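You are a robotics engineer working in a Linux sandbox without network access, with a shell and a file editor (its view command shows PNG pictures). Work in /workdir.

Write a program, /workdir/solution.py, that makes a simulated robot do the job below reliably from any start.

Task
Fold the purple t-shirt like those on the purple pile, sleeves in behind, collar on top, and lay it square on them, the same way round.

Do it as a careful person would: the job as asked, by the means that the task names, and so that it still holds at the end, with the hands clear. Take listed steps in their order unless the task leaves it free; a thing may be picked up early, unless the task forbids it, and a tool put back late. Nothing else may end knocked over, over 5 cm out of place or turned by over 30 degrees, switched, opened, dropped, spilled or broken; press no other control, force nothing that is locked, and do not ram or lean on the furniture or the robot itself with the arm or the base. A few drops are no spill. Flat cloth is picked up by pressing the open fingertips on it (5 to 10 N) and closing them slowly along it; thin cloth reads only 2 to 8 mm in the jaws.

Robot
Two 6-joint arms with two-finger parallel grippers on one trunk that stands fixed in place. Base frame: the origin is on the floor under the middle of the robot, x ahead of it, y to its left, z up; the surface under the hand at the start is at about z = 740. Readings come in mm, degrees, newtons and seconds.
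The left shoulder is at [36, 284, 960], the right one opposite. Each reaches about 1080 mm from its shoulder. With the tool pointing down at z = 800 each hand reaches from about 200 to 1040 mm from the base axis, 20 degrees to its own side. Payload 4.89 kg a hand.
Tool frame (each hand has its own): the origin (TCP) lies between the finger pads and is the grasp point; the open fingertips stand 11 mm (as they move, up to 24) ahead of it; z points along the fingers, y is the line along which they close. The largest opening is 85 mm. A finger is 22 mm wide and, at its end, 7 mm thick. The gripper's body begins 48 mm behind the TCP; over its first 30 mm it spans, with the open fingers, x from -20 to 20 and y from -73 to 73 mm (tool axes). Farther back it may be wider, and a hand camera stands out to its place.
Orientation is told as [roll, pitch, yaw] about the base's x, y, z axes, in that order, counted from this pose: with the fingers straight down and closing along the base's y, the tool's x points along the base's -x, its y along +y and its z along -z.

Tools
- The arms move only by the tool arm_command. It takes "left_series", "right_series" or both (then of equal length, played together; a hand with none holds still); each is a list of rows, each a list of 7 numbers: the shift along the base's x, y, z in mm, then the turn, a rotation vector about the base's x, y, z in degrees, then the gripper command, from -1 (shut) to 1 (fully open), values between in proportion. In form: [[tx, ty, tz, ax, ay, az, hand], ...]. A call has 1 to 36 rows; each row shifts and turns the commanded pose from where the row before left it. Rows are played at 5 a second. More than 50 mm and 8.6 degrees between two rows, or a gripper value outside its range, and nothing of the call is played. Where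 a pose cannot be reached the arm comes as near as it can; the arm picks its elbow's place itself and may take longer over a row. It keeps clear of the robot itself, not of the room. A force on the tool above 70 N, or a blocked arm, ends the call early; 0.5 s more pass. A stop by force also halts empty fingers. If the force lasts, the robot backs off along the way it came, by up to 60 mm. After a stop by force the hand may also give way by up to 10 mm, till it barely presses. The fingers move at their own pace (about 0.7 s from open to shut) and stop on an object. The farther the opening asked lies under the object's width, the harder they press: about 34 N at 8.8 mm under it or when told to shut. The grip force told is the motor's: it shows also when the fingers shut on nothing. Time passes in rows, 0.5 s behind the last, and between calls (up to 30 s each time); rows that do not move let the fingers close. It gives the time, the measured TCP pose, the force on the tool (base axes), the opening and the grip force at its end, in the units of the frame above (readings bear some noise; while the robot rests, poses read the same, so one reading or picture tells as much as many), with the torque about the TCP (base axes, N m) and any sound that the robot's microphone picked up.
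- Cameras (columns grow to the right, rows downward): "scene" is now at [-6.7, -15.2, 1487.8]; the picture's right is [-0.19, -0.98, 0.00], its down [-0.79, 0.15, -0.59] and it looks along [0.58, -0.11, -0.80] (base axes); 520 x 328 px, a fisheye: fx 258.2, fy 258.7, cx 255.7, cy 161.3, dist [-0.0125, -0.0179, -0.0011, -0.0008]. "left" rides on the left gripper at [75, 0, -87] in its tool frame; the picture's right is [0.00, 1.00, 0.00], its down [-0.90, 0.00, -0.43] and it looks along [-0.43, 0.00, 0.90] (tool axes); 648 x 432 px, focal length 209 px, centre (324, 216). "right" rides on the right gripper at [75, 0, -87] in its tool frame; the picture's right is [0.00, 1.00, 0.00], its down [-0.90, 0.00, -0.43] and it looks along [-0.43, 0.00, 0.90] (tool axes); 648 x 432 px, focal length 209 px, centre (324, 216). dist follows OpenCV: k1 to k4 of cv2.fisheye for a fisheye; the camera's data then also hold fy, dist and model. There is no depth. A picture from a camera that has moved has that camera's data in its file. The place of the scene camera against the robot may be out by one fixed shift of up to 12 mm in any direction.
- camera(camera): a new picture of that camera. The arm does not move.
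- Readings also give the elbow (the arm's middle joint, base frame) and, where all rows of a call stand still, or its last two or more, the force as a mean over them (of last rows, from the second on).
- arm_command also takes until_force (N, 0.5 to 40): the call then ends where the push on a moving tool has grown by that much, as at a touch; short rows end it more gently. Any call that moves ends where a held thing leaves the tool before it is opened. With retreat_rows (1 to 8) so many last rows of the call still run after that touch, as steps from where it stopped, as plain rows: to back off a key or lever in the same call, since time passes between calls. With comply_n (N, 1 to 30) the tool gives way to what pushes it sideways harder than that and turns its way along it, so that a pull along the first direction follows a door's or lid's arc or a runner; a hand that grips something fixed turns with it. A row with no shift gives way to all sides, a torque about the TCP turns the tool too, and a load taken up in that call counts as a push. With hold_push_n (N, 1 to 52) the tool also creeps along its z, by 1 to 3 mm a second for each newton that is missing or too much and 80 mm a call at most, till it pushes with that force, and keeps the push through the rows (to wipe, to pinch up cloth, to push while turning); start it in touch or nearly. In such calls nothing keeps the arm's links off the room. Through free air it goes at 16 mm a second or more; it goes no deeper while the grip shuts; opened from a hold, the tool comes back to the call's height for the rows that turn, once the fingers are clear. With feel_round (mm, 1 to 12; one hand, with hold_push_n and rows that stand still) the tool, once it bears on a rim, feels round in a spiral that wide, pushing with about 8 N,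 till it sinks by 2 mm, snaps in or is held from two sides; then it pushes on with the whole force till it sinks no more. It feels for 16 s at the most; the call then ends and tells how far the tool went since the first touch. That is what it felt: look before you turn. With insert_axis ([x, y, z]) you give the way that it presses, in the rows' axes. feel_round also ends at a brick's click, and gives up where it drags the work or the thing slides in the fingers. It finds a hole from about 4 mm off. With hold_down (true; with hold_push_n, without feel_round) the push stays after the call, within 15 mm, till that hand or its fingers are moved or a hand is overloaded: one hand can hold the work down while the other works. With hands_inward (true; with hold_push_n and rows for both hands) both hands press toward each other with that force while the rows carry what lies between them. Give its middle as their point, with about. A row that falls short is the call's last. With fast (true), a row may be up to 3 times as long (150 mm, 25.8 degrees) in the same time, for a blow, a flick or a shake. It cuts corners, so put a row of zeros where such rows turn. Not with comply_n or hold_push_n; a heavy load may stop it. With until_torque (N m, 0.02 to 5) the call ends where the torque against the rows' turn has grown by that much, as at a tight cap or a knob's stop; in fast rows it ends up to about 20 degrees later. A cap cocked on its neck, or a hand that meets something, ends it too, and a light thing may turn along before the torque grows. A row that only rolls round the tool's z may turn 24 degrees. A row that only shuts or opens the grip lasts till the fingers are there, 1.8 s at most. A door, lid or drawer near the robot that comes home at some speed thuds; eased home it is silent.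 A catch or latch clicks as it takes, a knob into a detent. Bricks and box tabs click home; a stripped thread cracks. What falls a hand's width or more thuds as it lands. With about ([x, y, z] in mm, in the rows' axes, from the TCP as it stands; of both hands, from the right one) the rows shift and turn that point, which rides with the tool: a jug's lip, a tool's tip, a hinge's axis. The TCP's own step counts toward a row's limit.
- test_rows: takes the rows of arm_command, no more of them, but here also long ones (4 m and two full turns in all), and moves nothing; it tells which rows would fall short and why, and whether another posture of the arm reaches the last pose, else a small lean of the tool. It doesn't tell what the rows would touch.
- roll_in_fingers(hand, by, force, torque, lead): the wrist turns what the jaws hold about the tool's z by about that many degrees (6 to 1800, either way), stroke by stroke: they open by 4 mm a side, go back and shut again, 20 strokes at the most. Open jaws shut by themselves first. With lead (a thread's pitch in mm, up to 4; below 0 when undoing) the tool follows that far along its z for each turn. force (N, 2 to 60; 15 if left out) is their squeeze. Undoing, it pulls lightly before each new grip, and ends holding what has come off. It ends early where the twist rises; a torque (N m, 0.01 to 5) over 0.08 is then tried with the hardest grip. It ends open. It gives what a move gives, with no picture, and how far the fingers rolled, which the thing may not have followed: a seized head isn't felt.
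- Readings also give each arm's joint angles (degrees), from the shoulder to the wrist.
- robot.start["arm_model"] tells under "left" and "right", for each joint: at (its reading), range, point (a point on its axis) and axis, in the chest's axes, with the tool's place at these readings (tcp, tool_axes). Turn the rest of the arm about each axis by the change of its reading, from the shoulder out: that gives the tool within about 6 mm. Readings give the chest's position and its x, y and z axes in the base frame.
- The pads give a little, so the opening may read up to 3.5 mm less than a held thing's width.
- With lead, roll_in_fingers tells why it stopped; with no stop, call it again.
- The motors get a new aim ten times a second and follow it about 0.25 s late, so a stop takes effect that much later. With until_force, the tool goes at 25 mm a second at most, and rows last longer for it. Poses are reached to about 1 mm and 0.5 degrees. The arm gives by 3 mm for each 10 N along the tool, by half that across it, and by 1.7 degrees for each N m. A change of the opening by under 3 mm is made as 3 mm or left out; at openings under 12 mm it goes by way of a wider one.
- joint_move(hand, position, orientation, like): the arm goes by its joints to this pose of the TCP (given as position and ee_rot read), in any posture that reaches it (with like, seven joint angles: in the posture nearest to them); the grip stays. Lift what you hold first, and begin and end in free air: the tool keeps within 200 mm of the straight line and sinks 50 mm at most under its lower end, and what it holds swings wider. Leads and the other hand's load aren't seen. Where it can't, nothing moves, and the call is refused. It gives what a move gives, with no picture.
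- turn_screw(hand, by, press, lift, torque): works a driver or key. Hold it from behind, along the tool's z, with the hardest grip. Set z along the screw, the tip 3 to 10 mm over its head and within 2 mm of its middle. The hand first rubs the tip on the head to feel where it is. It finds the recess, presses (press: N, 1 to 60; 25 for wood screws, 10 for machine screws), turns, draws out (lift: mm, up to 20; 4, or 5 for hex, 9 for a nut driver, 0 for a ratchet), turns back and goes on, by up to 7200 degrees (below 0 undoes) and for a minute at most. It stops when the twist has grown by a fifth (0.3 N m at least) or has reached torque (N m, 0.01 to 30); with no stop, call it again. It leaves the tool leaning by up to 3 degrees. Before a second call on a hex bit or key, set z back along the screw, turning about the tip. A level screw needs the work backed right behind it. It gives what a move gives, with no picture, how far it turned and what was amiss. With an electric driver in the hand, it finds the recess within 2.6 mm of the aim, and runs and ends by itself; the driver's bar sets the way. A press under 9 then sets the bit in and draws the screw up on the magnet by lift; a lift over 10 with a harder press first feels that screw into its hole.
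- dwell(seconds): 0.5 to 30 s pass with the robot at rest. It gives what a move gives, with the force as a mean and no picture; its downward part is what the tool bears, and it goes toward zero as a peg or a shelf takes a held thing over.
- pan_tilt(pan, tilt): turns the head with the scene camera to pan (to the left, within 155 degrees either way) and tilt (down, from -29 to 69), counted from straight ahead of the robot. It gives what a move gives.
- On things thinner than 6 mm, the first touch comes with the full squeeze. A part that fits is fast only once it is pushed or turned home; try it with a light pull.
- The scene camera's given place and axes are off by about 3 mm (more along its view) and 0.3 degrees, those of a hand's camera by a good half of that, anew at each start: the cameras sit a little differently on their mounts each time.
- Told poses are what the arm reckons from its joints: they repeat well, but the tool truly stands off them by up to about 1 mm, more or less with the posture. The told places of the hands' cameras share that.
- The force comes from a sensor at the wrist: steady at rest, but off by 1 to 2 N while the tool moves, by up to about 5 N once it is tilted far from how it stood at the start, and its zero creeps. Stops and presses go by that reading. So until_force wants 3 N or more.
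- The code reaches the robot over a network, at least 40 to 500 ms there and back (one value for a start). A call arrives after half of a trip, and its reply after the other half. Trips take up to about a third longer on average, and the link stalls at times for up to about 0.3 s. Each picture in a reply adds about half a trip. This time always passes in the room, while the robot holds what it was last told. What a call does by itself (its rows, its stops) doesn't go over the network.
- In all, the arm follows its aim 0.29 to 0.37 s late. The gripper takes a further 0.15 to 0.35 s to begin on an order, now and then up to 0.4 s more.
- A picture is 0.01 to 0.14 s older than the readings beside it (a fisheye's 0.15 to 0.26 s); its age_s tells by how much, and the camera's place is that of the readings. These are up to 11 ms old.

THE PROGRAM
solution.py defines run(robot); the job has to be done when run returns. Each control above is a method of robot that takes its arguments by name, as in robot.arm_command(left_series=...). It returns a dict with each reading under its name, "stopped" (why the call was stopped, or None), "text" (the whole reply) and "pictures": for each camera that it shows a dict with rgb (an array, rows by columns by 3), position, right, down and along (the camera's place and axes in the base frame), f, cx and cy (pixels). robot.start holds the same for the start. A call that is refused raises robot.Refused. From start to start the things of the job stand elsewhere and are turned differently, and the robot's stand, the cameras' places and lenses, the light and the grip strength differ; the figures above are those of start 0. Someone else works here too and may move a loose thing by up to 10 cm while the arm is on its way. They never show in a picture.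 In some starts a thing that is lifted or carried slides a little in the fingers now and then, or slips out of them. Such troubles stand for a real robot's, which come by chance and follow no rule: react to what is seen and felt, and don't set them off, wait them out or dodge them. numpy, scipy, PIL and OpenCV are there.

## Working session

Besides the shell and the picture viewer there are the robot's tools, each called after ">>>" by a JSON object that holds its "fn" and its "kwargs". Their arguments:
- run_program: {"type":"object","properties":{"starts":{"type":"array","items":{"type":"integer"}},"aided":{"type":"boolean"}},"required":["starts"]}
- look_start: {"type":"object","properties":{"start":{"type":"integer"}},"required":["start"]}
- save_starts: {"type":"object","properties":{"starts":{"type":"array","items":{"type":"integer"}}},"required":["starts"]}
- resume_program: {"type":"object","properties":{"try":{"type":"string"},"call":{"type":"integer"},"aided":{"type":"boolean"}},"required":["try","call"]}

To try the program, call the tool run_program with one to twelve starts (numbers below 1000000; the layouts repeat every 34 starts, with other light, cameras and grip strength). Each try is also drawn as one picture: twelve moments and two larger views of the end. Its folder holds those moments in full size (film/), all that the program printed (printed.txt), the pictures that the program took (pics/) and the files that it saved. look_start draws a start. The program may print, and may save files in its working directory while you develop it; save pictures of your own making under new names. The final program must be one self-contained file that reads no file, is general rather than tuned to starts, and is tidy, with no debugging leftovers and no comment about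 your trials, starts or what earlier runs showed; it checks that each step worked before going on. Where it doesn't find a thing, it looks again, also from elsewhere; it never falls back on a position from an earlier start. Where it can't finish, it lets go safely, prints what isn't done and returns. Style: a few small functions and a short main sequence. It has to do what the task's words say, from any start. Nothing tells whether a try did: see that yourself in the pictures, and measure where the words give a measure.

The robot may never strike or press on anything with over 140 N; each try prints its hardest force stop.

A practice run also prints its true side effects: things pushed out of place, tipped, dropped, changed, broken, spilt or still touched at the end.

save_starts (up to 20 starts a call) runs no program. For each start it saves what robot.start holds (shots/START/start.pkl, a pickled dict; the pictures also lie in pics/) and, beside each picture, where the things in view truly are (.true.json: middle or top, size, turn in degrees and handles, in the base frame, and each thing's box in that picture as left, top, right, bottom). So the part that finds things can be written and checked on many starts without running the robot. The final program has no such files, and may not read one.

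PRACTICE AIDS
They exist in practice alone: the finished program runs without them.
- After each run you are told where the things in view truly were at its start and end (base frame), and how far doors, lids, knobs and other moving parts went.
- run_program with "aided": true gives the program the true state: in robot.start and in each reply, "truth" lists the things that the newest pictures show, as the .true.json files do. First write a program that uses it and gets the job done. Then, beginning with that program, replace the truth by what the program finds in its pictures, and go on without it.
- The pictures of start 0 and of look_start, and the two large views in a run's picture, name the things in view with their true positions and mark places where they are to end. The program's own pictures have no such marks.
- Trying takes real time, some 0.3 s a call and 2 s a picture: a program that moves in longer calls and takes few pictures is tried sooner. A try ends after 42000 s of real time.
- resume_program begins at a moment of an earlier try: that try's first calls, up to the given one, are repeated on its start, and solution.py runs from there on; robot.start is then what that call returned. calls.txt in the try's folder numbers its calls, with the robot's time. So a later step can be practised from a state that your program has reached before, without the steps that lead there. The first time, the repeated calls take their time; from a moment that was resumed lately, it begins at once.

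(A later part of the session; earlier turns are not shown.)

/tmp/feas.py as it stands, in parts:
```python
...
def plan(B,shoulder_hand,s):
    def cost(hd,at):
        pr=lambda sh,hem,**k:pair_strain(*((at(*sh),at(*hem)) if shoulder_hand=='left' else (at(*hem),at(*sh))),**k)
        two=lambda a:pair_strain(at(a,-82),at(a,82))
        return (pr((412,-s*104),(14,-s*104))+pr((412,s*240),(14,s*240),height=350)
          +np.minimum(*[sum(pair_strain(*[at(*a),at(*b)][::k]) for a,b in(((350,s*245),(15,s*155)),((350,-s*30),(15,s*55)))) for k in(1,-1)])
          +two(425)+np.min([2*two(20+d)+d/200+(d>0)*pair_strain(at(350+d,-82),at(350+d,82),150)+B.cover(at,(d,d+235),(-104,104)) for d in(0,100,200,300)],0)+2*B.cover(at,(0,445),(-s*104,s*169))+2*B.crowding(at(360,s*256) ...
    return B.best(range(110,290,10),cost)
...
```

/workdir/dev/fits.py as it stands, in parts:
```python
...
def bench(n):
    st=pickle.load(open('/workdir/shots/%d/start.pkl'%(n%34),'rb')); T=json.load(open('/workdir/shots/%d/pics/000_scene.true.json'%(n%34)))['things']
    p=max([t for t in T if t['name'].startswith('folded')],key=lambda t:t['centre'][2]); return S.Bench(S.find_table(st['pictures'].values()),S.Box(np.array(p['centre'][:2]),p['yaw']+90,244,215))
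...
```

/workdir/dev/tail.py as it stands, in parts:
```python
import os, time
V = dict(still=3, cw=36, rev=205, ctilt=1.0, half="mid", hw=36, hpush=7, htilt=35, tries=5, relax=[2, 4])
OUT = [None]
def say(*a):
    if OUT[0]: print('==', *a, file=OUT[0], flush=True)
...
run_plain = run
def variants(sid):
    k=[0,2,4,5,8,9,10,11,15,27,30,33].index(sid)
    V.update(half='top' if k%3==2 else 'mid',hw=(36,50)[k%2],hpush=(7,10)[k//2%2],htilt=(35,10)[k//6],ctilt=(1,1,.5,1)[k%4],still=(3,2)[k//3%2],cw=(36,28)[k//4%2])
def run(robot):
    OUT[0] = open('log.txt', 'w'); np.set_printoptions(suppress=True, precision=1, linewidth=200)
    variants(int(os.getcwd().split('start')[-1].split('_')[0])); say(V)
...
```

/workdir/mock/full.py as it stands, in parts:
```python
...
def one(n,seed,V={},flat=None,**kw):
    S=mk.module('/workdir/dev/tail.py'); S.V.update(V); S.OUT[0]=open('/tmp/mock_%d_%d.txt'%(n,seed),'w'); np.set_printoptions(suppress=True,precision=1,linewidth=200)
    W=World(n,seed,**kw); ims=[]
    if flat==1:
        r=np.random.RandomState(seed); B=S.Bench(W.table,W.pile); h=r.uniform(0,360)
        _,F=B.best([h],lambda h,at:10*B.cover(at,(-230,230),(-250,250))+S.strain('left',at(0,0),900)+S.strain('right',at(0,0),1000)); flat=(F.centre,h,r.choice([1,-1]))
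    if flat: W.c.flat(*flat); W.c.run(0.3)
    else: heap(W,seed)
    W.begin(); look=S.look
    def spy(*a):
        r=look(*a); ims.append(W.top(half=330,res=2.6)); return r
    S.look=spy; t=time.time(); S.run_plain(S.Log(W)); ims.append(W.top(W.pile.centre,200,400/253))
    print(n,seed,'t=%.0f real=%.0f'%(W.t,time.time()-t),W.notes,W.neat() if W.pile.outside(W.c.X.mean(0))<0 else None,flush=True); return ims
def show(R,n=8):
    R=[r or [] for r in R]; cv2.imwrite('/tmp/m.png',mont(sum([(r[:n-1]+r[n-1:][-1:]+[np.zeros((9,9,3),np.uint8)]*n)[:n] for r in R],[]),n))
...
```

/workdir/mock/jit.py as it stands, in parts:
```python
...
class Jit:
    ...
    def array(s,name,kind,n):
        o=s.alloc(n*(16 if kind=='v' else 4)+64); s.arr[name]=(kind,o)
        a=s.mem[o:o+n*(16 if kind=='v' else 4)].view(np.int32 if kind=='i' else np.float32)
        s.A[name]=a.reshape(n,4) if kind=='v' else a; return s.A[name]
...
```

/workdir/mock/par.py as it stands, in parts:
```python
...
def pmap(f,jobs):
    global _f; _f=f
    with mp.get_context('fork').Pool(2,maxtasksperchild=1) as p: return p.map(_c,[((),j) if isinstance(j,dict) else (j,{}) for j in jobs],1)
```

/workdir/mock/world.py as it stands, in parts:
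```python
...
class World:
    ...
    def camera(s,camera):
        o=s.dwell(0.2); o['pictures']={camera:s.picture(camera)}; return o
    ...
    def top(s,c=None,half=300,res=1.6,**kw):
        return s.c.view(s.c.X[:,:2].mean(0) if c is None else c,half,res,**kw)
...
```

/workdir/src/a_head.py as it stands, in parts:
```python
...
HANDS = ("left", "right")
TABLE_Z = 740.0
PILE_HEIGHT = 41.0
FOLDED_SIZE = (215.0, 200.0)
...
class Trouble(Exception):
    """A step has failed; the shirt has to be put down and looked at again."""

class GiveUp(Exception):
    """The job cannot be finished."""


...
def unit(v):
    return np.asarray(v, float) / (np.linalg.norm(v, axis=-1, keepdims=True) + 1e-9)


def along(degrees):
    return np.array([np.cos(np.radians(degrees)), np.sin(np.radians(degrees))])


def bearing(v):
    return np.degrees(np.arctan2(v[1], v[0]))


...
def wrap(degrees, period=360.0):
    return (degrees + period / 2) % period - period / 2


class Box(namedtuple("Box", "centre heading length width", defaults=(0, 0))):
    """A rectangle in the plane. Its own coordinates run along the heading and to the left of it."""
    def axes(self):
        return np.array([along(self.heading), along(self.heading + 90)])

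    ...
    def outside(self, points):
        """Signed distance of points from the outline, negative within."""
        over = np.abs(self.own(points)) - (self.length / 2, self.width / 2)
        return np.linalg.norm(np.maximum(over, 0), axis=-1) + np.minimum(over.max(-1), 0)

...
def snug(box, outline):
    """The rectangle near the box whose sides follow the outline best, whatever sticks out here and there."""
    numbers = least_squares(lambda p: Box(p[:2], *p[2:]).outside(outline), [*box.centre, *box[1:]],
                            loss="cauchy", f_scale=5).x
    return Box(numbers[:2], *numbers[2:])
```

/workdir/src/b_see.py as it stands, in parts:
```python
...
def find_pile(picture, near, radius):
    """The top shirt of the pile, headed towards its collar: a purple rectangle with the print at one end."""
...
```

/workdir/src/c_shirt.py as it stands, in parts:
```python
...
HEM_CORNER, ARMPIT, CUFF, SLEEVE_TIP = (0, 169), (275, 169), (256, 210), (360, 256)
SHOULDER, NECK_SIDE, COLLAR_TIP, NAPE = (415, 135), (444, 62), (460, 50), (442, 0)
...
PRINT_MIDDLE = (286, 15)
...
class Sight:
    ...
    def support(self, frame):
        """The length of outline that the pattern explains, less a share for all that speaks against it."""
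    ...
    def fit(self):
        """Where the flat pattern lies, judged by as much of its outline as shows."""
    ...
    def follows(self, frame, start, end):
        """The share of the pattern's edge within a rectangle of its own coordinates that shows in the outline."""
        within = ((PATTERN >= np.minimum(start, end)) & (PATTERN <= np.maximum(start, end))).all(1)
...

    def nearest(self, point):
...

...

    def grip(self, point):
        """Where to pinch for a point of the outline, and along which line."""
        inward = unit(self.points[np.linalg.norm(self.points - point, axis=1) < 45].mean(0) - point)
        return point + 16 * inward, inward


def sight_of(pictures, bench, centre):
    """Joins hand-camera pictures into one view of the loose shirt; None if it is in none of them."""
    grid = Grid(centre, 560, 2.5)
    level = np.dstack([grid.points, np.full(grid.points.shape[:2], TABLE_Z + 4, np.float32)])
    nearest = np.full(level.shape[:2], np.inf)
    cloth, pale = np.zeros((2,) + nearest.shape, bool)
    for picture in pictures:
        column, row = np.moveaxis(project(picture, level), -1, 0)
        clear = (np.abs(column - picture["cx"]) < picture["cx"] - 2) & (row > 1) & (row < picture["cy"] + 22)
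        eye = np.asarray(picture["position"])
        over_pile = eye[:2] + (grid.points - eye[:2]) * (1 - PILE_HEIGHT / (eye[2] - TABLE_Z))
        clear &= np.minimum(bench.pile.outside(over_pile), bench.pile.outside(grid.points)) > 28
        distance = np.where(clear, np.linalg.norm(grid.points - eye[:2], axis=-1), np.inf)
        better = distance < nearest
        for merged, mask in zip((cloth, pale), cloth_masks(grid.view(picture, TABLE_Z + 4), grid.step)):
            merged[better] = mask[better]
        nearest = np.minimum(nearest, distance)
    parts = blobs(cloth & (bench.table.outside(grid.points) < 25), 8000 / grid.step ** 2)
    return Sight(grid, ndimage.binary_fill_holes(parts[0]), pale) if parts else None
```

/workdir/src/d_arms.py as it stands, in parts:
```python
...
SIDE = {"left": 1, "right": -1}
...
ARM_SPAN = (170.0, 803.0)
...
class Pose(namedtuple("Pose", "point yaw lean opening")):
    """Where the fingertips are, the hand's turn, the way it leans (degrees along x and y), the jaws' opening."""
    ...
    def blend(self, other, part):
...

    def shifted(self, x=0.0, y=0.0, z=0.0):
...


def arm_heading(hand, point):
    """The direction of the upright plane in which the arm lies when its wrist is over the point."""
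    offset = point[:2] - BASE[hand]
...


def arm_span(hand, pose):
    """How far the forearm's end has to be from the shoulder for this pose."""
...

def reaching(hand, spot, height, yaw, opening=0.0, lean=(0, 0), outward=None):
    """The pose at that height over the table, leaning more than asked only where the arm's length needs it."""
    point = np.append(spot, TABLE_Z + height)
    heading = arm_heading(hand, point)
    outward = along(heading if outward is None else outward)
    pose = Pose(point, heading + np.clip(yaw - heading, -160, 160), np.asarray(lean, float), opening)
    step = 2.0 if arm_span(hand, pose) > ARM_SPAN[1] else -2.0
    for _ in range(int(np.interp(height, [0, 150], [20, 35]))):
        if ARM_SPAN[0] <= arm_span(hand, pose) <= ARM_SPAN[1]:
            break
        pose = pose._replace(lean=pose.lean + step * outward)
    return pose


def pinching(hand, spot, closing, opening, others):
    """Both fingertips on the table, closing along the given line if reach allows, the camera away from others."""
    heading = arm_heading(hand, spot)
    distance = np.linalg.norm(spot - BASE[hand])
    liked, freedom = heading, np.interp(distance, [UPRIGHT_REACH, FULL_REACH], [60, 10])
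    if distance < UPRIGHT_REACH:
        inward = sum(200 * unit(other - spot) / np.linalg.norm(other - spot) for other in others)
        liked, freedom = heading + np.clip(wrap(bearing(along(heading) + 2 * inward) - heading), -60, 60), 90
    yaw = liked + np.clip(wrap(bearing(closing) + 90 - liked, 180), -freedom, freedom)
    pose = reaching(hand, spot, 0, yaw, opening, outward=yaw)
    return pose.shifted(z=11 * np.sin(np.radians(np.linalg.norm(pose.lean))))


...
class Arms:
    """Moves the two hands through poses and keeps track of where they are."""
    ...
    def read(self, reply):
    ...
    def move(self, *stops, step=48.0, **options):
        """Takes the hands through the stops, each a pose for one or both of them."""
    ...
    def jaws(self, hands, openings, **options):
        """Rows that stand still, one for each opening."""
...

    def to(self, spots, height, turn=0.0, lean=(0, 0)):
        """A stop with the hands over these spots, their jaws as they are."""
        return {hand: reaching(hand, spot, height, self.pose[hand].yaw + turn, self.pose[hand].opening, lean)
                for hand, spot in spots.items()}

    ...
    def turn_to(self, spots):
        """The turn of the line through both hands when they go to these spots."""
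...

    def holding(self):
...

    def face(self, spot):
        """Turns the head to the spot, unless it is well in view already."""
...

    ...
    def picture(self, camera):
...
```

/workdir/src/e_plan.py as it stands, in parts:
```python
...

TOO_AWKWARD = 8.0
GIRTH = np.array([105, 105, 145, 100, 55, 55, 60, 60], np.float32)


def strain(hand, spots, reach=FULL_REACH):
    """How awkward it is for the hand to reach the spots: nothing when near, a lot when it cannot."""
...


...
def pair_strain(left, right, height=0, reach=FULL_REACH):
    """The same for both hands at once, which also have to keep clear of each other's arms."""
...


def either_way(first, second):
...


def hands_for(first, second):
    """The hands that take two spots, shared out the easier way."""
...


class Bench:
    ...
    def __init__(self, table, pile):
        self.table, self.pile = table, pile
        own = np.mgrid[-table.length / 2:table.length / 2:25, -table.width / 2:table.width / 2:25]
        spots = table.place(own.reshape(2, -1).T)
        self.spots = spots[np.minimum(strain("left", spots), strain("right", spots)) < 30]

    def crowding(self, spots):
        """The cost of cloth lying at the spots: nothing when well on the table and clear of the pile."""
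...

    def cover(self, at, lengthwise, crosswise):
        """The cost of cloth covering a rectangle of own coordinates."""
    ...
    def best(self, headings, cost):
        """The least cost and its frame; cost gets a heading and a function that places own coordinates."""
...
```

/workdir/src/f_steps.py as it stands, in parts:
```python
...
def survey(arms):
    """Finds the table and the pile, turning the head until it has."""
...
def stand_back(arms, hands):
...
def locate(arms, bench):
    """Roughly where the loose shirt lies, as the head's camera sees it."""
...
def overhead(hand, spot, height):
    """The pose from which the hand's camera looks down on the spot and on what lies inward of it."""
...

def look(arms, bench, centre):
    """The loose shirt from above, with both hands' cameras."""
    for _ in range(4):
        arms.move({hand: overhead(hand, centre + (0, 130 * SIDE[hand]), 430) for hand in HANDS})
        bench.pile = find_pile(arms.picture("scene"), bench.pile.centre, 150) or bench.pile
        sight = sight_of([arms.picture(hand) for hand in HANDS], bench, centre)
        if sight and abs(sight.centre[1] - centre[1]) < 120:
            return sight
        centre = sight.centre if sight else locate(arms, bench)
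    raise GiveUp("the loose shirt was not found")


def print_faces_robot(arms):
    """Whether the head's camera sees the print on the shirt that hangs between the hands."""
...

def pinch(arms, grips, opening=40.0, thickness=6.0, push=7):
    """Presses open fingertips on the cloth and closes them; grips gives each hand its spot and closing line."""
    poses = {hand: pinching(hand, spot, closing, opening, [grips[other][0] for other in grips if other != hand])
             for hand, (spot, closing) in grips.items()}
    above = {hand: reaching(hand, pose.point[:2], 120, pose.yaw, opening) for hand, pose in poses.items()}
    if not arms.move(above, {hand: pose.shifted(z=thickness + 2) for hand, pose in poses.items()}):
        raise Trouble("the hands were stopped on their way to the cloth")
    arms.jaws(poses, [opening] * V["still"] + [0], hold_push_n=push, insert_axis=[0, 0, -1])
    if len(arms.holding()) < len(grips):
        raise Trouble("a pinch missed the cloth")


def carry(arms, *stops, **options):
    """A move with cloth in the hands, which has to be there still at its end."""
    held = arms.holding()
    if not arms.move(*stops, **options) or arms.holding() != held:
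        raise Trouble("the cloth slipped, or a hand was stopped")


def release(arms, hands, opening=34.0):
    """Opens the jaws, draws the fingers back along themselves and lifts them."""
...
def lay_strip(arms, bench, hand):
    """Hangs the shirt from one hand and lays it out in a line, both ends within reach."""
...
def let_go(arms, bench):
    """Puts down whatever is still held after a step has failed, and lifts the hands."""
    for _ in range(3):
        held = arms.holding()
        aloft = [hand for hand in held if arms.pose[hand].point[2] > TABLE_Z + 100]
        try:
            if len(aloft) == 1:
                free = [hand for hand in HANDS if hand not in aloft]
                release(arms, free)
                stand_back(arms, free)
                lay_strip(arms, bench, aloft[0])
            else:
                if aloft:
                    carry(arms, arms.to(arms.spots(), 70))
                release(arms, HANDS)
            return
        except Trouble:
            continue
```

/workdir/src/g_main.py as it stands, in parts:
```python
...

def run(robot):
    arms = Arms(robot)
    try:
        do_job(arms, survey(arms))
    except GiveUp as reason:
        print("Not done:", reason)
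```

View /tmp/m.png

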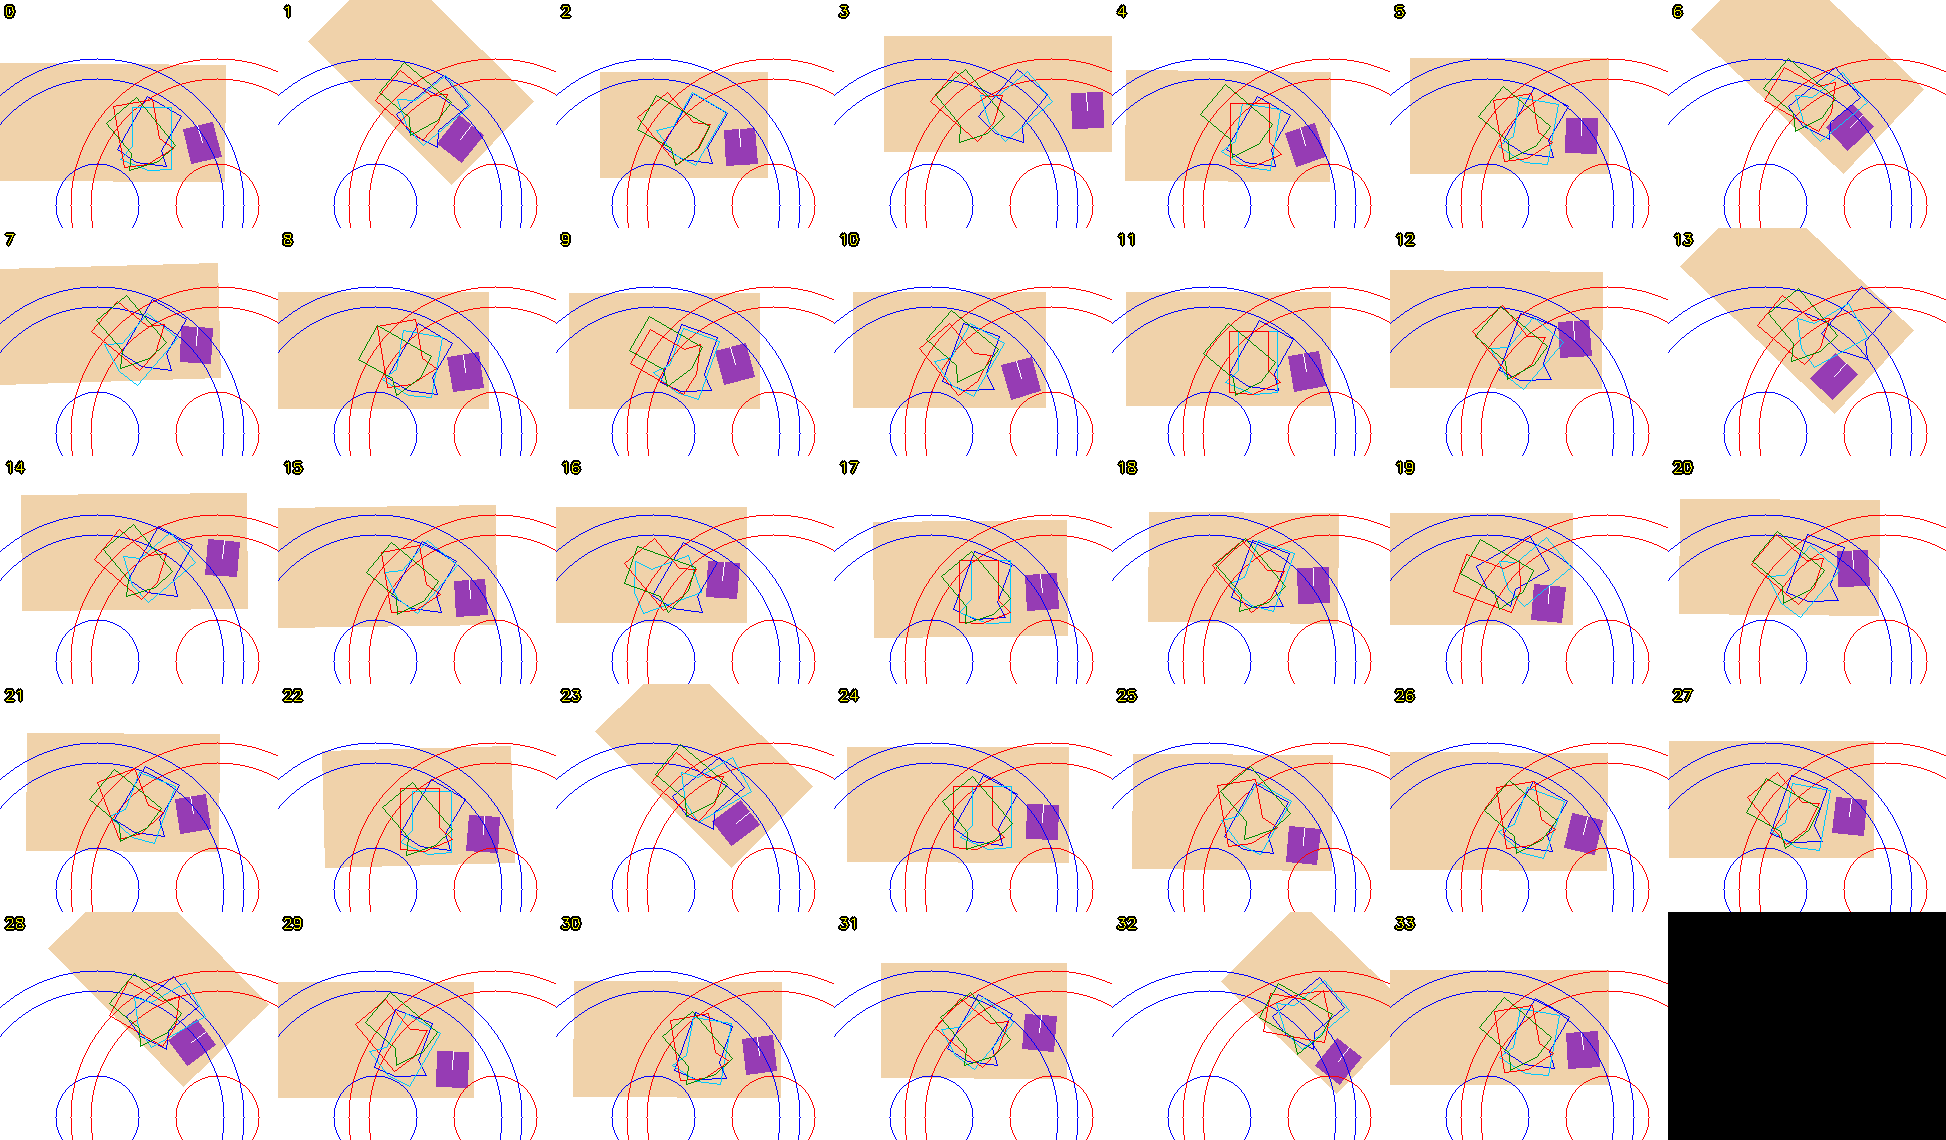

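```bash
cd /workdir; mkdir -p dev/old; cp -r src dev/old/src_008; rm src/g_main.py; python3 - <<'E'
s=open('/workdir/src/a_head.py').read()
s=s.replace('''class GiveUp(Exception):''','''class Missed(Trouble):
    """A pinch has caught nothing, and the shirt lies as it did."""


class GiveUp(Exception):''')
open('/workdir/src/a_head.py','w').write(s)

s=open('/workdir/src/d_arms.py').read()
a=s.index('def reaching('); b=s.index('def pinching(')
s=s[:a]+'''def reaching(hand, spot, height, yaw, opening=0.0, lean=(0, 0), outward=None):
    """The pose at that height over the table, leaning otherwise than asked only where the arm's length needs it."""
    point = np.append(spot, TABLE_Z + height)
    heading = arm_heading(hand, point)
    asked = Pose(point, heading + np.clip(yaw - heading, -160, 160), np.asarray(lean, float), opening)
    most = np.interp(height, [0, 150], [40, 70]) * np.sign(arm_span(hand, asked) - ARM_SPAN[0])
    utmost = asked._replace(lean=most * along(heading if outward is None else outward))
    poses = (asked.blend(utmost, part) for part in np.linspace(0, 1, 36))
    return next((pose for pose in poses if ARM_SPAN[0] <= arm_span(hand, pose) <= ARM_SPAN[1]), utmost)


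'''+s[b:]
s=s.replace('def pinching(hand, spot, closing, opening, others):','def pinching(hand, spot, closing, opening, others, dip=0.0):')
s=s.replace('pose = reaching(hand, spot, 0, yaw, opening, outward=yaw)','pose = reaching(hand, spot, 0, yaw, opening, dip * closing, outward=yaw)')
s=s.replace('''    def to(self, spots, height, turn=0.0, lean=(0, 0)):
        """A stop with the hands over these spots, their jaws as they are."""
        return {hand: reaching(hand, spot, height, self.pose[hand].yaw + turn, self.pose[hand].opening, lean)
                for hand, spot in spots.items()}''','''    def to(self, spots, height, turn=0.0, lean=(0, 0)):
        """A stop with the hands over these spots at one height or one each, their jaws as they are."""
        return {hand: reaching(hand, spot, level, self.pose[hand].yaw + turn, self.pose[hand].opening, lean)
                for (hand, spot), level in zip(spots.items(), np.broadcast_to(height, len(spots)))}''')
open('/workdir/src/d_arms.py','w').write(s)

s=open('/workdir/src/c_shirt.py').read()
s=s.replace('''    def grip(self, point):
        """Where to pinch for a point of the outline, and along which line."""
        inward = unit(self.points[np.linalg.norm(self.points - point, axis=1) < 45].mean(0) - point)
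        return point + 16 * inward, inward
''','''    def grip(self, point, inset=16):
        """Where to pinch for a point of the outline, and along which line."""
        inward = unit(self.points[np.linalg.norm(self.points - point, axis=1) < 45].mean(0) - point)
        return point + inset * inward, inward

    def farthest(self, frame, offset):
        """How far the cloth reaches along the frame's heading, that far to the left of its middle line."""
        own = frame.own(self.points)
        return own[np.abs(own[:, 1] - offset) < 8, 0].max(initial=-1000)

    def box(self, heading, length, width):
        """The rectangle of a folded shirt that should have about this heading and size."""
        return snug(Box(self.centre, heading, length, width), self.outline)
''')
s=s.replace('def sight_of(pictures, bench, centre):','def sight_of(pictures, bench, centre, thickness):')
s=s.replace('TABLE_Z + 4','TABLE_Z + thickness')
open('/workdir/src/c_shirt.py','w').write(s)

s=open('/workdir/src/f_steps.py').read()
s=s.replace('def look(arms, bench, centre):','def look(arms, bench, centre, thickness=4):')
s=s.replace('''        bench.pile = find_pile(arms.picture("scene"), bench.pile.centre, 150) or bench.pile
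        sight = sight_of([arms.picture(hand) for hand in HANDS], bench, centre)''','''        bench.pile = find_pile(arms.picture("scene"), bench.pile.centre, 150) or bench.pile
        sight = sight_of([arms.picture(hand) for hand in HANDS], bench, centre, thickness)''')
a=s.index('def pinch('); b=s.index('def carry(')
s=s[:a]+'''def pinch(arms, grips, opening=40.0, thickness=6.0, push=7, dip=0.0):
    """Presses open fingertips on the cloth and closes them; grips gives each hand its spot and closing line."""
    poses = {hand: pinching(hand, spot, closing, opening, [grips[other][0] for other in grips if other != hand], dip)
             for hand, (spot, closing) in grips.items()}
    above = {hand: reaching(hand, pose.point[:2], 120, pose.yaw, opening) for hand, pose in poses.items()}
    if not arms.move(above, {hand: pose.shifted(z=thickness + 2) for hand, pose in poses.items()}):
        raise Trouble("the hands were stopped on their way to the cloth")
    arms.jaws(poses, [opening] * 3 + [0], hold_push_n=push, insert_axis=[0, 0, -1])
    if len(arms.holding()) < len(grips):
        raise Missed("a pinch missed the cloth")


'''+s[b:]
s=s.replace('''        except Trouble:
            continue
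''','''        except Trouble:
            continue
    release(arms, HANDS)
''')
open('/workdir/src/f_steps.py','w').write(s)

s=open('/workdir/src/e_plan.py').read()
s=s.replace('''        self.spots = spots[np.minimum(strain("left", spots), strain("right", spots)) < 30]
''','''        self.spots = spots[np.minimum(strain("left", spots), strain("right", spots)) < 30]
        self.plans = {(hand, side): self.plan_folds(hand, side) for hand in HANDS for side in (1, -1)}
''')
s=s.replace('''TOO_AWKWARD = 8.0
''','''TOO_AWKWARD = 8.0
FOLD_LINE = 107.0
CORNER = 82.0
SLIDES = (0, 75, 150, 225, 300)
''')
s+='''
    def halving(self, at, slide):
        """The cost of sliding a strip along itself, collar first, and folding it in half there."""
        def corners(lengthwise, height=0):
            return pair_strain(at(lengthwise, -CORNER), at(lengthwise, CORNER), height)
        return (corners(425) + corners(410 + slide, 75) + 2 * corners(25 + slide) + slide / 200
                + self.cover(at, (slide, slide + 235), (-FOLD_LINE, FOLD_LINE)))

    def plan_folds(self, shoulder_hand, side):
        """Where to lay the shirt face down, that side still open, so that all further folds are within reach."""
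        def cost(heading, at):
            def ends(upper, lower, height=0):
                pair = at(upper[0], upper[1] * side), at(lower[0], lower[1] * side)
                return pair_strain(*pair[::SIDE[shoulder_hand]], height)
            return (ends((412, 250), (14, 250), 350) + ends((412, -FOLD_LINE), (14, -FOLD_LINE))
                    + ends((350, 245), (12, 157)) + ends((350, -10), (12, 75))
                    + np.min([self.halving(at, slide) for slide in SLIDES[::2]], 0)
                    + 2 * self.cover(at, (0, 445), (-FOLD_LINE * side, 169 * side)) + 2 * self.crowding(at(360, 256 * side))
                    + (wrap(heading + 180 - self.pile.heading) / 120) ** 2)
        return self.best(180 - SIDE[shoulder_hand] * np.arange(0, 81, 10), cost)

    def drawback(self, shoulder_hand, sides=(1, -1)):
        """How much worse than need be the folding goes with the shoulder in that hand."""
        return min(self.plans[shoulder_hand, side][0] for side in sides) - min(cost for cost, _ in self.plans.values())

    def side_strain(self, shoulder, hem):
        """How awkward it is to take a side of the shirt by its two ends and to go on from there."""
        return np.minimum(pair_strain(shoulder, hem) + self.drawback("left"), pair_strain(hem, shoulder) + self.drawback("right"))
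'''
open('/workdir/src/e_plan.py','w').write(s)
E
cat > src/g_spread.py <<'E'


# ---------------------------------------------------------------- spreading

# How the shirt hangs when taken at two places: its depth, and how far it stands out beside the hands.
Hang = namedtuple("Hang", "depth margin")
BY_SIDE, BY_HEM, BY_ENDS = Hang(400, 50), Hang(450, 90), Hang(330, 0)


def holds(bench, sight, frame):
    """The ways to hang the shirt by two points of its outline, the most promising first."""
    found = [(20, BY_ENDS, dict(zip(hands_for(*sight.ends()), sight.ends())))]
    own = frame.own(sight.points)
    at_hem = own[own[:, 0] < 90, 1]
    if sight.support(frame) > 280 and sight.area > 65000 and len(at_hem) and np.ptp(at_hem) > 220:
        corners = [sight.nearest(frame.place((-45, 215 * side))) for side in (1, -1)]
        gaps = np.linalg.norm(frame.own(corners) - np.multiply(HEM_CORNER, [(1, 1), (1, -1)]), axis=1)
        for side, corner, gap in zip((1, -1), corners, gaps):
            wanted = frame.place((SHOULDER[0], SHOULDER[1] * side))
            shoulder = sight.nearest(wanted)
            if max(gap, np.linalg.norm(shoulder - wanted)) < (80 if sight.area > 108000 else 22):
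                for hands in (HANDS, HANDS[::-1]):
                    points = dict(zip(hands, (shoulder, corner)))
                    rank = gap / 20 + pair_strain(points["left"], points["right"]) / 4 + min(bench.drawback(hands[0]), 12)
                    found.append((rank, BY_SIDE, points))
        if gaps.min() < 40 and gaps.max() < 140:
            found.append((9, BY_HEM, dict(zip(hands_for(*corners), corners))))
    return [entry[1:] for entry in sorted(found, key=lambda entry: entry[0])]


def hang_up(arms, bench, height):
    """Lifts the shirt in front of the head's camera and draws it just taut; gives the distance of the hands."""
    width = np.linalg.norm(np.subtract(*arms.spots().values()))
    _, frame = bench.best(range(-15, 16, 15), lambda heading, at: (
        pair_strain(at(0, 230), at(0, -230), height, 980) + bench.cover(at, (-60, 60), (-230, 230))
        + (np.linalg.norm(at(0, 0) - (620, 100), axis=-1) / 200) ** 2))
    close, wide = ({hand: frame.place((0, SIDE[hand] * distance / 2)) for hand in HANDS} for distance in (width - 15, 620))
    carry(arms, arms.to(arms.spots(), 150), arms.to(close, height, arms.turn_to(close)))
    arms.face(frame.centre)
    arms.move(arms.to(wide, height), step=12, until_force=3.5)
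    if len(arms.holding()) < 2:
        raise Trouble("the cloth slipped")
    return np.linalg.norm(np.subtract(*arms.spots().values())) - 8


def next_strain(bench, hang, at, side):
    """How awkward the next hold is likely to be once the shirt is laid out."""
    if hang is BY_SIDE:
        return pair_strain(at(255, 200 * side), at(255, -200 * side))
    if hang is BY_HEM:
        return np.mean([bench.side_strain(at(410, 135 * edge), at(0, 160 * edge)) for edge in (1, -1)], 0)
    return np.mean([either_way(at(0, 230 * edge), at(310, 120 * edge)) for edge in (1, -1)], 0)


def lay_out(arms, bench, hang, width, sides):
    """Lays the hanging shirt down, trailing behind the hands; side 1 trails it away from the robot."""
    half, start, plans = width / 2, hang.depth + 20, []
    for side in sides:
        def cost(heading, at):
            return (pair_strain(at(0, side * half), at(0, -side * half))
                    + pair_strain(at(start, side * half), at(start, -side * half), start, 1000)
                    + bench.cover(at, (0, hang.depth), (-half - hang.margin, half + hang.margin))
                    + next_strain(bench, hang, at, side))
        plans.append((*bench.best(range(30 - 90 * side, 151 - 90 * side, 15), cost), side))
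    least, frame, side = min(plans, key=lambda plan: plan[0])
    say("lay", round(least, 1), frame, side, width)
    path = [({hand: frame.place((a, side * SIDE[hand] * half)) for hand in HANDS}, height)
            for a, height in ((start, start + 20), (start, start + 20), (70, 35), (0, 10))]
    turn = arms.turn_to(path[0][0])
    carry(arms, *(arms.to(spots, height, turn) for spots, height in path), step=42)
    release(arms, HANDS)
    return frame.place((hang.depth / 2, 0))


def spread_once(arms, bench, sight, frame):
    """Takes the shirt up by two places and lays it out more open than it was; gives where it then lies."""
    for hang, points in holds(bench, sight, frame):
        grips = {hand: sight.grip(point) for hand, point in points.items()}
        left, right = (grips[hand][0] for hand in HANDS)
        say("hold", hang.depth, np.round([left, right]).ravel(), frame.own([left, right]).round().ravel(), pair_strain(left, right))
        if pair_strain(left, right) < TOO_AWKWARD and np.linalg.norm(left - right) > 175:
            pinch(arms, grips)
            width = hang_up(arms, bench, hang.depth + 60)
            sides = (1, -1) if hang is not BY_SIDE else (-1,) if print_faces_robot(arms) else (1,)
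            return lay_out(arms, bench, hang, width, sides)
    grips = [(hand, sight.grip(point)) for point in sight.ends() for hand in HANDS]
    hand, grip = min(grips, key=lambda entry: strain(entry[0], entry[1][0]))
    stand_back(arms, [other for other in HANDS if other != hand])
    pinch(arms, {hand: grip})
    return lay_strip(arms, bench, hand)
E
cat > src/h_fold.py <<'E'


# ---------------------------------------------------------------- folding

def smoothness(sight, frame, side):
    """The least share of a side's hem, seam and shoulder that lies where the flat pattern has it."""
    return min(sight.follows(frame, (a, b * side), (c, d * side))
               for a, b, c, d in ((-5, 70, 5, 165), (10, 160, 240, 175), (400, 65, 450, 160)))


def fold_line(bench, sight, frame, strictness):
    """A side that is ready for folding, and the hands' spots at the shoulder's and the hem's end of its fold line."""
    if sight.area < 115000 or sight.print_area < 300 or np.linalg.norm(frame.own(sight.printed).mean(0) - PRINT_MIDDLE) > 65:
        return None
    found = []
    for side, hands in itertools.product((1, -1), (HANDS, HANDS[::-1])):
        line = V["line"] * side
        ends = frame.own([sight.nearest(frame.place((a, line))) for a in (427, 0)])[:, 0] + (-17, 17)
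        spots = {hand: frame.place((a, line)) for hand, a in zip(hands, ends)}
        awkward = pair_strain(spots["left"], spots["right"]) + bench.drawback(hands[0], [side])
        say("side", side, hands[0], round(smoothness(sight, frame, side), 2), ends.round(), round(awkward, 1))
        if smoothness(sight, frame, side) >= strictness and awkward < TOO_AWKWARD:
            found.append((awkward - 20 * smoothness(sight, frame, side), side, spots))
    return min(found, key=lambda entry: entry[0])[1:] if found else None


def fold_first_side(arms, bench, frame, side, spots):
    """Hangs the shirt from a fold line and lays it face down, so that the side beyond the line ends up on top."""
    pinch(arms, {hand: (spot, frame.axes()[1]) for hand, spot in spots.items()}, opening=28)
    least, place = bench.plans[next(iter(spots)), side]
    say("plan", least, place)
    turn, trailing = wrap(place.heading - frame.heading), side * place.axes()[1]
    stops = [arms.to({hand: place.place((frame.own(spot)[0], b * side)) for hand, spot in spots.items()}, height, turn, V["tilt1"] * lean * trailing)
             for b, height, lean in ((270, 430, 0), (270, 430, 0), (265, 355, 0), (-40, 65, 0.6), (-FOLD_LINE, 12, 1))]
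    carry(arms, arms.to(arms.spots(), 150), *stops, step=40)
    release(arms, HANDS, 24)
    return place


def fold_second_side(arms, bench, place, side):
    """Takes the open side by the sleeve and the hem's corner and turns it over on to the back."""
    sight = look(arms, bench, place.place((225, 50 * side)))
    frame = sight.fit()
    own = frame.own(sight.outline) * (1, side)
    edge = own[(own[:, 0] > 30) & (own[:, 0] < 400) & (own[:, 1] < 0)]
    if abs(wrap(frame.heading - place.heading)) > 25 or len(edge) < 30:
        raise Trouble("the shirt does not lie as it was laid")
    first = np.polyval(np.polyfit(*edge.T, 1), (0, 430))
    say("second", frame, "edge", first, "smooth", smoothness(sight, frame, side), "area", sight.area)
    if np.abs(first + FOLD_LINE).max() > V["first_tol"] or smoothness(sight, frame, side) < 0.2:
        raise Trouble("the first side is not folded straight")
    second = np.clip(first + V["width"], 92, 118) * side
    line = Box(frame.place((0, second[0])), frame.heading + bearing((430, second[1] - second[0])))
    grips = [sight.grip(sight.nearest(frame.place((a, b * side))), 13) for a, b in ((390, 330), (-45, 215))]
    if V["hemgrip"] == "side":
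        grips[1] = line.place(line.own(grips[1][0] - 13 * grips[1][1]) + (20, -12 * side)), -side * line.axes()[1]
    starts = line.own([spot for spot, _ in grips])
    ends = line.own([spot + 17 * inward for spot, inward in grips]) * (1, -1) + (0, V["back2"] * side)
    hands = min((HANDS, HANDS[::-1]), key=lambda order: sum(pair_strain(*line.place(own)[::SIDE[order[0]]]) for own in (starts, ends)))
    say("grips", hands, starts.round().ravel(), ends.round().ravel())
    pinch(arms, dict(zip(hands, grips)), opening=34)
    radii = np.abs(ends - starts)[:, 1] / 2
    carry(arms, *(arms.to(dict(zip(hands, line.place(starts + (ends - starts) * part))), 10 + rise * radii, 0, V["tilt2"] * lean * side * line.axes()[1])
                  for part, rise, lean in ((0.15, 0.55, 0), (0.5, 0.8, 0.3), (0.85, 0.55, 0.7), (1, 0.15, 1), (1, 0.03, 1))), step=25)
    release(arms, HANDS, 24)
    return frame


def fold_in_half(arms, bench, place):
    """Takes the strip by its shoulders and turns them over on to the hem; gives where the packet lies."""
    sight = look(arms, bench, place.place((225, 0)), 8)
    box = sight.box(place.heading, 440, 205)
    say("strip", box, "out", box.outside(sight.outline).max(), "off", place.own(box.centre))
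    if abs(box.length - 450) > 45 or abs(box.width - 205) > V["strip_tol"]:
        raise Trouble("the sides are not folded straight")
    strip = Box(box.place((-box.length / 2, 0)), box.heading)
    offsets = {hand: -SIDE[hand] * np.clip(box.width / 2 - 22, 78, 90) for hand in HANDS}
    slide = min(SLIDES, key=lambda slide: bench.halving(lambda *own: strip.place(own), slide))
    shoulders = {hand: sight.farthest(strip, b) - 14 for hand, b in offsets.items()}
    say("slide", slide, bench.halving(lambda *own: strip.place(own), slide), shoulders, offsets)
    pinch(arms, {hand: (strip.place((shoulders[hand], b)), -strip.axes()[0]) for hand, b in offsets.items()}, 38, 10)
    carry(arms, *(arms.to({hand: strip.place((shoulders[hand] + a, b)) for hand, b in offsets.items()}, height)
                  for a, height in ((-10, 70), (slide - 15, 75), (slide - 80, 150), (slide - 200, 175))), step=32)
    hem = hem_of(arms, bench, Box(strip.place((slide, 0)), strip.heading))
    carry(arms, *(arms.to({hand: hem.place((V["land3"] + a, b)) for hand, b in offsets.items()}, height, wrap(hem.heading - strip.heading), V["tilt3"] * lean * hem.axes()[0])
                  for a, height, lean in ((70, 135, 0.4), (15, 70, 0.8), (0, 20, 1))), step=28)
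    release(arms, HANDS, 24)
    return Box(hem.place((112, 0)), hem.heading + 180)


def hem_of(arms, bench, expected):
    """The middle of the strip's hem, as the hands' cameras see it while they hold the other end."""
    sight = sight_of([arms.picture(hand) for hand in HANDS], bench, expected.centre, 8)
    if sight:
        back = expected._replace(heading=expected.heading + 180)
        end = -np.mean([sight.farthest(back, b) for b in (-65, 0, 65)])
        own = expected.own(sight.points)
        crosswise = own[(own[:, 0] > end + 15) & (own[:, 0] < end + 80), 1]
        say("hem", end, np.percentile(crosswise, (1, 99)) if len(crosswise) else None)
        if abs(end) < 60 and len(crosswise):
            return expected._replace(centre=expected.place((end, np.percentile(crosswise, (1, 99)).mean())))
    return expected


def measure_pile(arms, bench):
    """The pile from straight above, with the right hand's camera."""
    arms.move({"right": overhead("right", bench.pile.centre + (0, 30), 250)})
    bench.pile = find_pile(arms.picture("right"), bench.pile.centre, 150) or bench.pile
    say("pile", bench.pile)
    return bench.pile


def lay_on_pile(arms, bench, place):
    """Takes the packet by all the layers at its two upper corners and lays it on the pile, its fold first."""
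    sight = look(arms, bench, place.centre, 14)
    packet = sight.box(place.heading, *FOLDED_SIZE)
    say("packet", packet, "out", packet.outside(sight.outline).max(), "print", sight.print_area, packet.own(sight.printed).mean(0) if sight.print_area else None)
    if np.abs(np.subtract(packet[2:], FOLDED_SIZE)).max() > V["packet_tol"]:
        raise Trouble("the shirt is not folded square")
    pile = measure_pile(arms, bench)
    opening = V["open4"]
    offsets = {hand: SIDE[hand] * np.clip(packet.width / 2 - 22, 78, 90) for hand in HANDS}
    own = {hand: np.array([sight.farthest(packet, b) + 5 - opening / 2, b]) for hand, b in offsets.items()}
    say("corners", own)
    pinch(arms, {hand: (packet.place(spot), -packet.axes()[0]) for hand, spot in own.items()}, opening, 14, V["push4"], V["dip4"])
    carry(arms, *(arms.to({hand: packet.place(spot - (a, 0)) for hand, spot in own.items()}, height) for a, height in ((50, 130), (150, 210), (170, 290))), step=30)
    arms.picture("scene")
    stops = [arms.to({hand: pile.place(spot + (V["land4"] - opening / 2 - a, 0)) for hand, spot in own.items()}, PILE_HEIGHT + height,
                     wrap(pile.heading - packet.heading), -V["tilt4"] * lean * pile.axes()[0])
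             for a, height, lean in ((180, 250, 0), (180, 250, 0), (175, 195, 0), (125, 165, 0), (55, 100, 0.5), (15, 50, 1), (0, 16, 1))]
    carry(arms, stops[0], step=35)
    arms.picture("scene")
    carry(arms, *stops[1:], step=25)
    release(arms, HANDS, 26)
E
cat > src/i_main.py <<'E'


# ---------------------------------------------------------------- the job

def persist(step, arms, *arguments):
    """Does a step, looking and pinching anew if a pinch catches nothing."""
    for _ in range(2):
        try:
            return step(arms, *arguments)
        except Missed:
            say("missed")
            release(arms, HANDS)
    return step(arms, *arguments)


def do_job(arms, bench):
    centre = locate(arms, bench)
    for attempt in range(V["tries"]):
        sight = look(arms, bench, centre)
        frame, centre = sight.fit(), sight.centre
        say("LOOK", attempt, "area", sight.area, "print", sight.print_area, "support", round(sight.support(frame)), frame)
        line = fold_line(bench, sight, frame, np.interp(attempt, V["relax"], [0.65, 0.2]))
        try:
            if not line:
                if attempt < V["tries"] - 1:
                    centre = spread_once(arms, bench, sight, frame)
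                continue
            place = fold_first_side(arms, bench, frame, *line)
            place = persist(fold_second_side, arms, bench, place, line[0])
            place = persist(fold_in_half, arms, bench, place)
            persist(lay_on_pile, arms, bench, place)
            stand_back(arms, ["left"])
            arms.move({"right": overhead("right", bench.pile.centre + (0, 30), 250)})
            arms.picture("right")
            stand_back(arms, ["right"])
            arms.picture("scene")
            return
        except Trouble as trouble:
            say("TROUBLE", trouble)
            let_go(arms, bench)
    raise GiveUp("the shirt could not be folded")


def run(robot):
    arms = Arms(robot)
    try:
        do_job(arms, survey(arms))
    except GiveUp as reason:
        print("Not done:", reason)
E
python3 - <<'E'
s=open('/workdir/dev/tail.py').read()
a=s.index('V = dict('); b=s.index('OUT = ')
s=s[:a]+'V = dict(tries=6, relax=[3, 5], line=107, tilt1=35, first_tol=45, width=210, hemgrip="corner", back2=15, tilt2=30, strip_tol=55, land3=48, tilt3=25, packet_tol=70, open4=46, push4=8, dip4=0, land4=0, tilt4=20)\n'+s[b:]
a=s.index('def variants'); b=s.index('def run(robot):\n    OUT')
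s=s[:a]+'''def variants(sid):
    k=STARTS.index(sid)
    V.update(tilt1=(35,0,20)[k%3],hemgrip=("corner","side")[k%2],tilt2=(30,0)[k//2%2],tilt3=(25,0)[k//3%2],open4=(46,58)[k//6],dip4=(0,8)[k%2],tilt4=(20,0)[k//2%2])
STARTS=[0,2,4,5,8,11,15,17,22,24,26,30]
'''+s[b:]
open('/workdir/dev/tail.py','w').write(s)
E
python3 dev/mk.py dev/tail.py; cd mock; cat > /tmp/r1.py <<'E'
import sys;sys.path.insert(0,'/workdir/mock')
from full import *
show(pmap(one,[dict(n=n,seed=s,flat=1,V=dict(hemgrip=g)) for n,s,g in((0,1,'corner'),(2,2,'side'),(1,3,'corner'),(19,4,'side'))]))
E
rm -f /tmp/m.png; time python3 /tmp/r1.py; grep -h '==' /tmp/mock_0_1.txt | cut -c1-250
```

```text
0 1 t=79 real=51 [] {'L': 216, 'W': 226, 'edge': 38, 'out': 20, 'fill': 82, 'zmax': 54, 'zsd': 12, 'neckx': 85, 'necky': 7, 'chest': 89}
2 2 t=122 real=58 [] {'L': 226, 'W': 228, 'edge': 24, 'out': 16, 'fill': 85, 'zmax': 42, 'zsd': 10, 'neckx': 79, 'necky': -4, 'chest': 81}
1 3 t=110 real=52 [(81.5, 'hands collide -3')] {'L': 230, 'W': 236, 'edge': 26, 'out': 18, 'fill': 84, 'zmax': 55, 'zsd': 11, 'neckx': 94, 'necky': 13, 'chest': 79}
19 4 t=104 real=70 [] {'L': 182, 'W': 180, 'edge': 50, 'out': 34, 'fill': 75, 'zmax': 80, 'zsd': 14, 'neckx': 69, 'necky': 21, 'chest': 97}
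== LOOK 0 area 160712.5 print 3950.0 support 1764 Box(centre=array([847. ,  11.4]), heading=np.float64(150.17786149244256), length=0, width=0)
== side 1 left 1.0 [406.  20.] 0.1
== side 1 right 1.0 [406.  20.] 32.8
== side -1 left 1.0 [407.  20.] 1.1
== side -1 right 1.0 [407.  20.] 47.6
== plan 0.15661749566388614 Box(centre=array([777., -43.]), heading=np.int64(150), length=0, width=0)
== second Box(centre=array([789.2, -21.2]), heading=np.float64(149.60978067712284), length=0, width=0) edge [-101.5  -95.3] smooth 1.0 area 123768.75
== grips ('left', 'right') [356. 124.  15.  45.] [348. -94.  28. -19.]
== strip Box(centre=array([595.5,  80.6]), heading=np.float64(153.1293012042623), length=np.float64(435.7663559422374), width=np.float64(209.44435533244138)) out 12.953138464386797 off [218.6  10.1]
== slide 0 0.0 {'left': np.float64(403.4576679310384), 'right': np.float64(414.932808861521)} {'left': np.float64(-82.72217766622069), 'right': np.float64(82.72217766622069)}
== hem 25.69054576587565 [-104.9  104.5]
== packet Box(centre=array([683.4,  39.4]), heading=np.float64(332.12710105615974), length=np.float64(211.73932650611877), width=np.float64(210.35569339456873)) out 6.670841892078471 print 3206.25 [-46.6  22.9]
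== pile Box(centre=array([ 502.2, -313.9]), heading=np.float64(13.41382535450692), length=np.float64(242.8944257277733), width=np.float64(212.79272695955243))
== corners {'left': array([79.6, 83.2]), 'right': array([ 80. , -83.2])}
real	2m13.639s
user	3m59.836s
sys	0m1.704s
```

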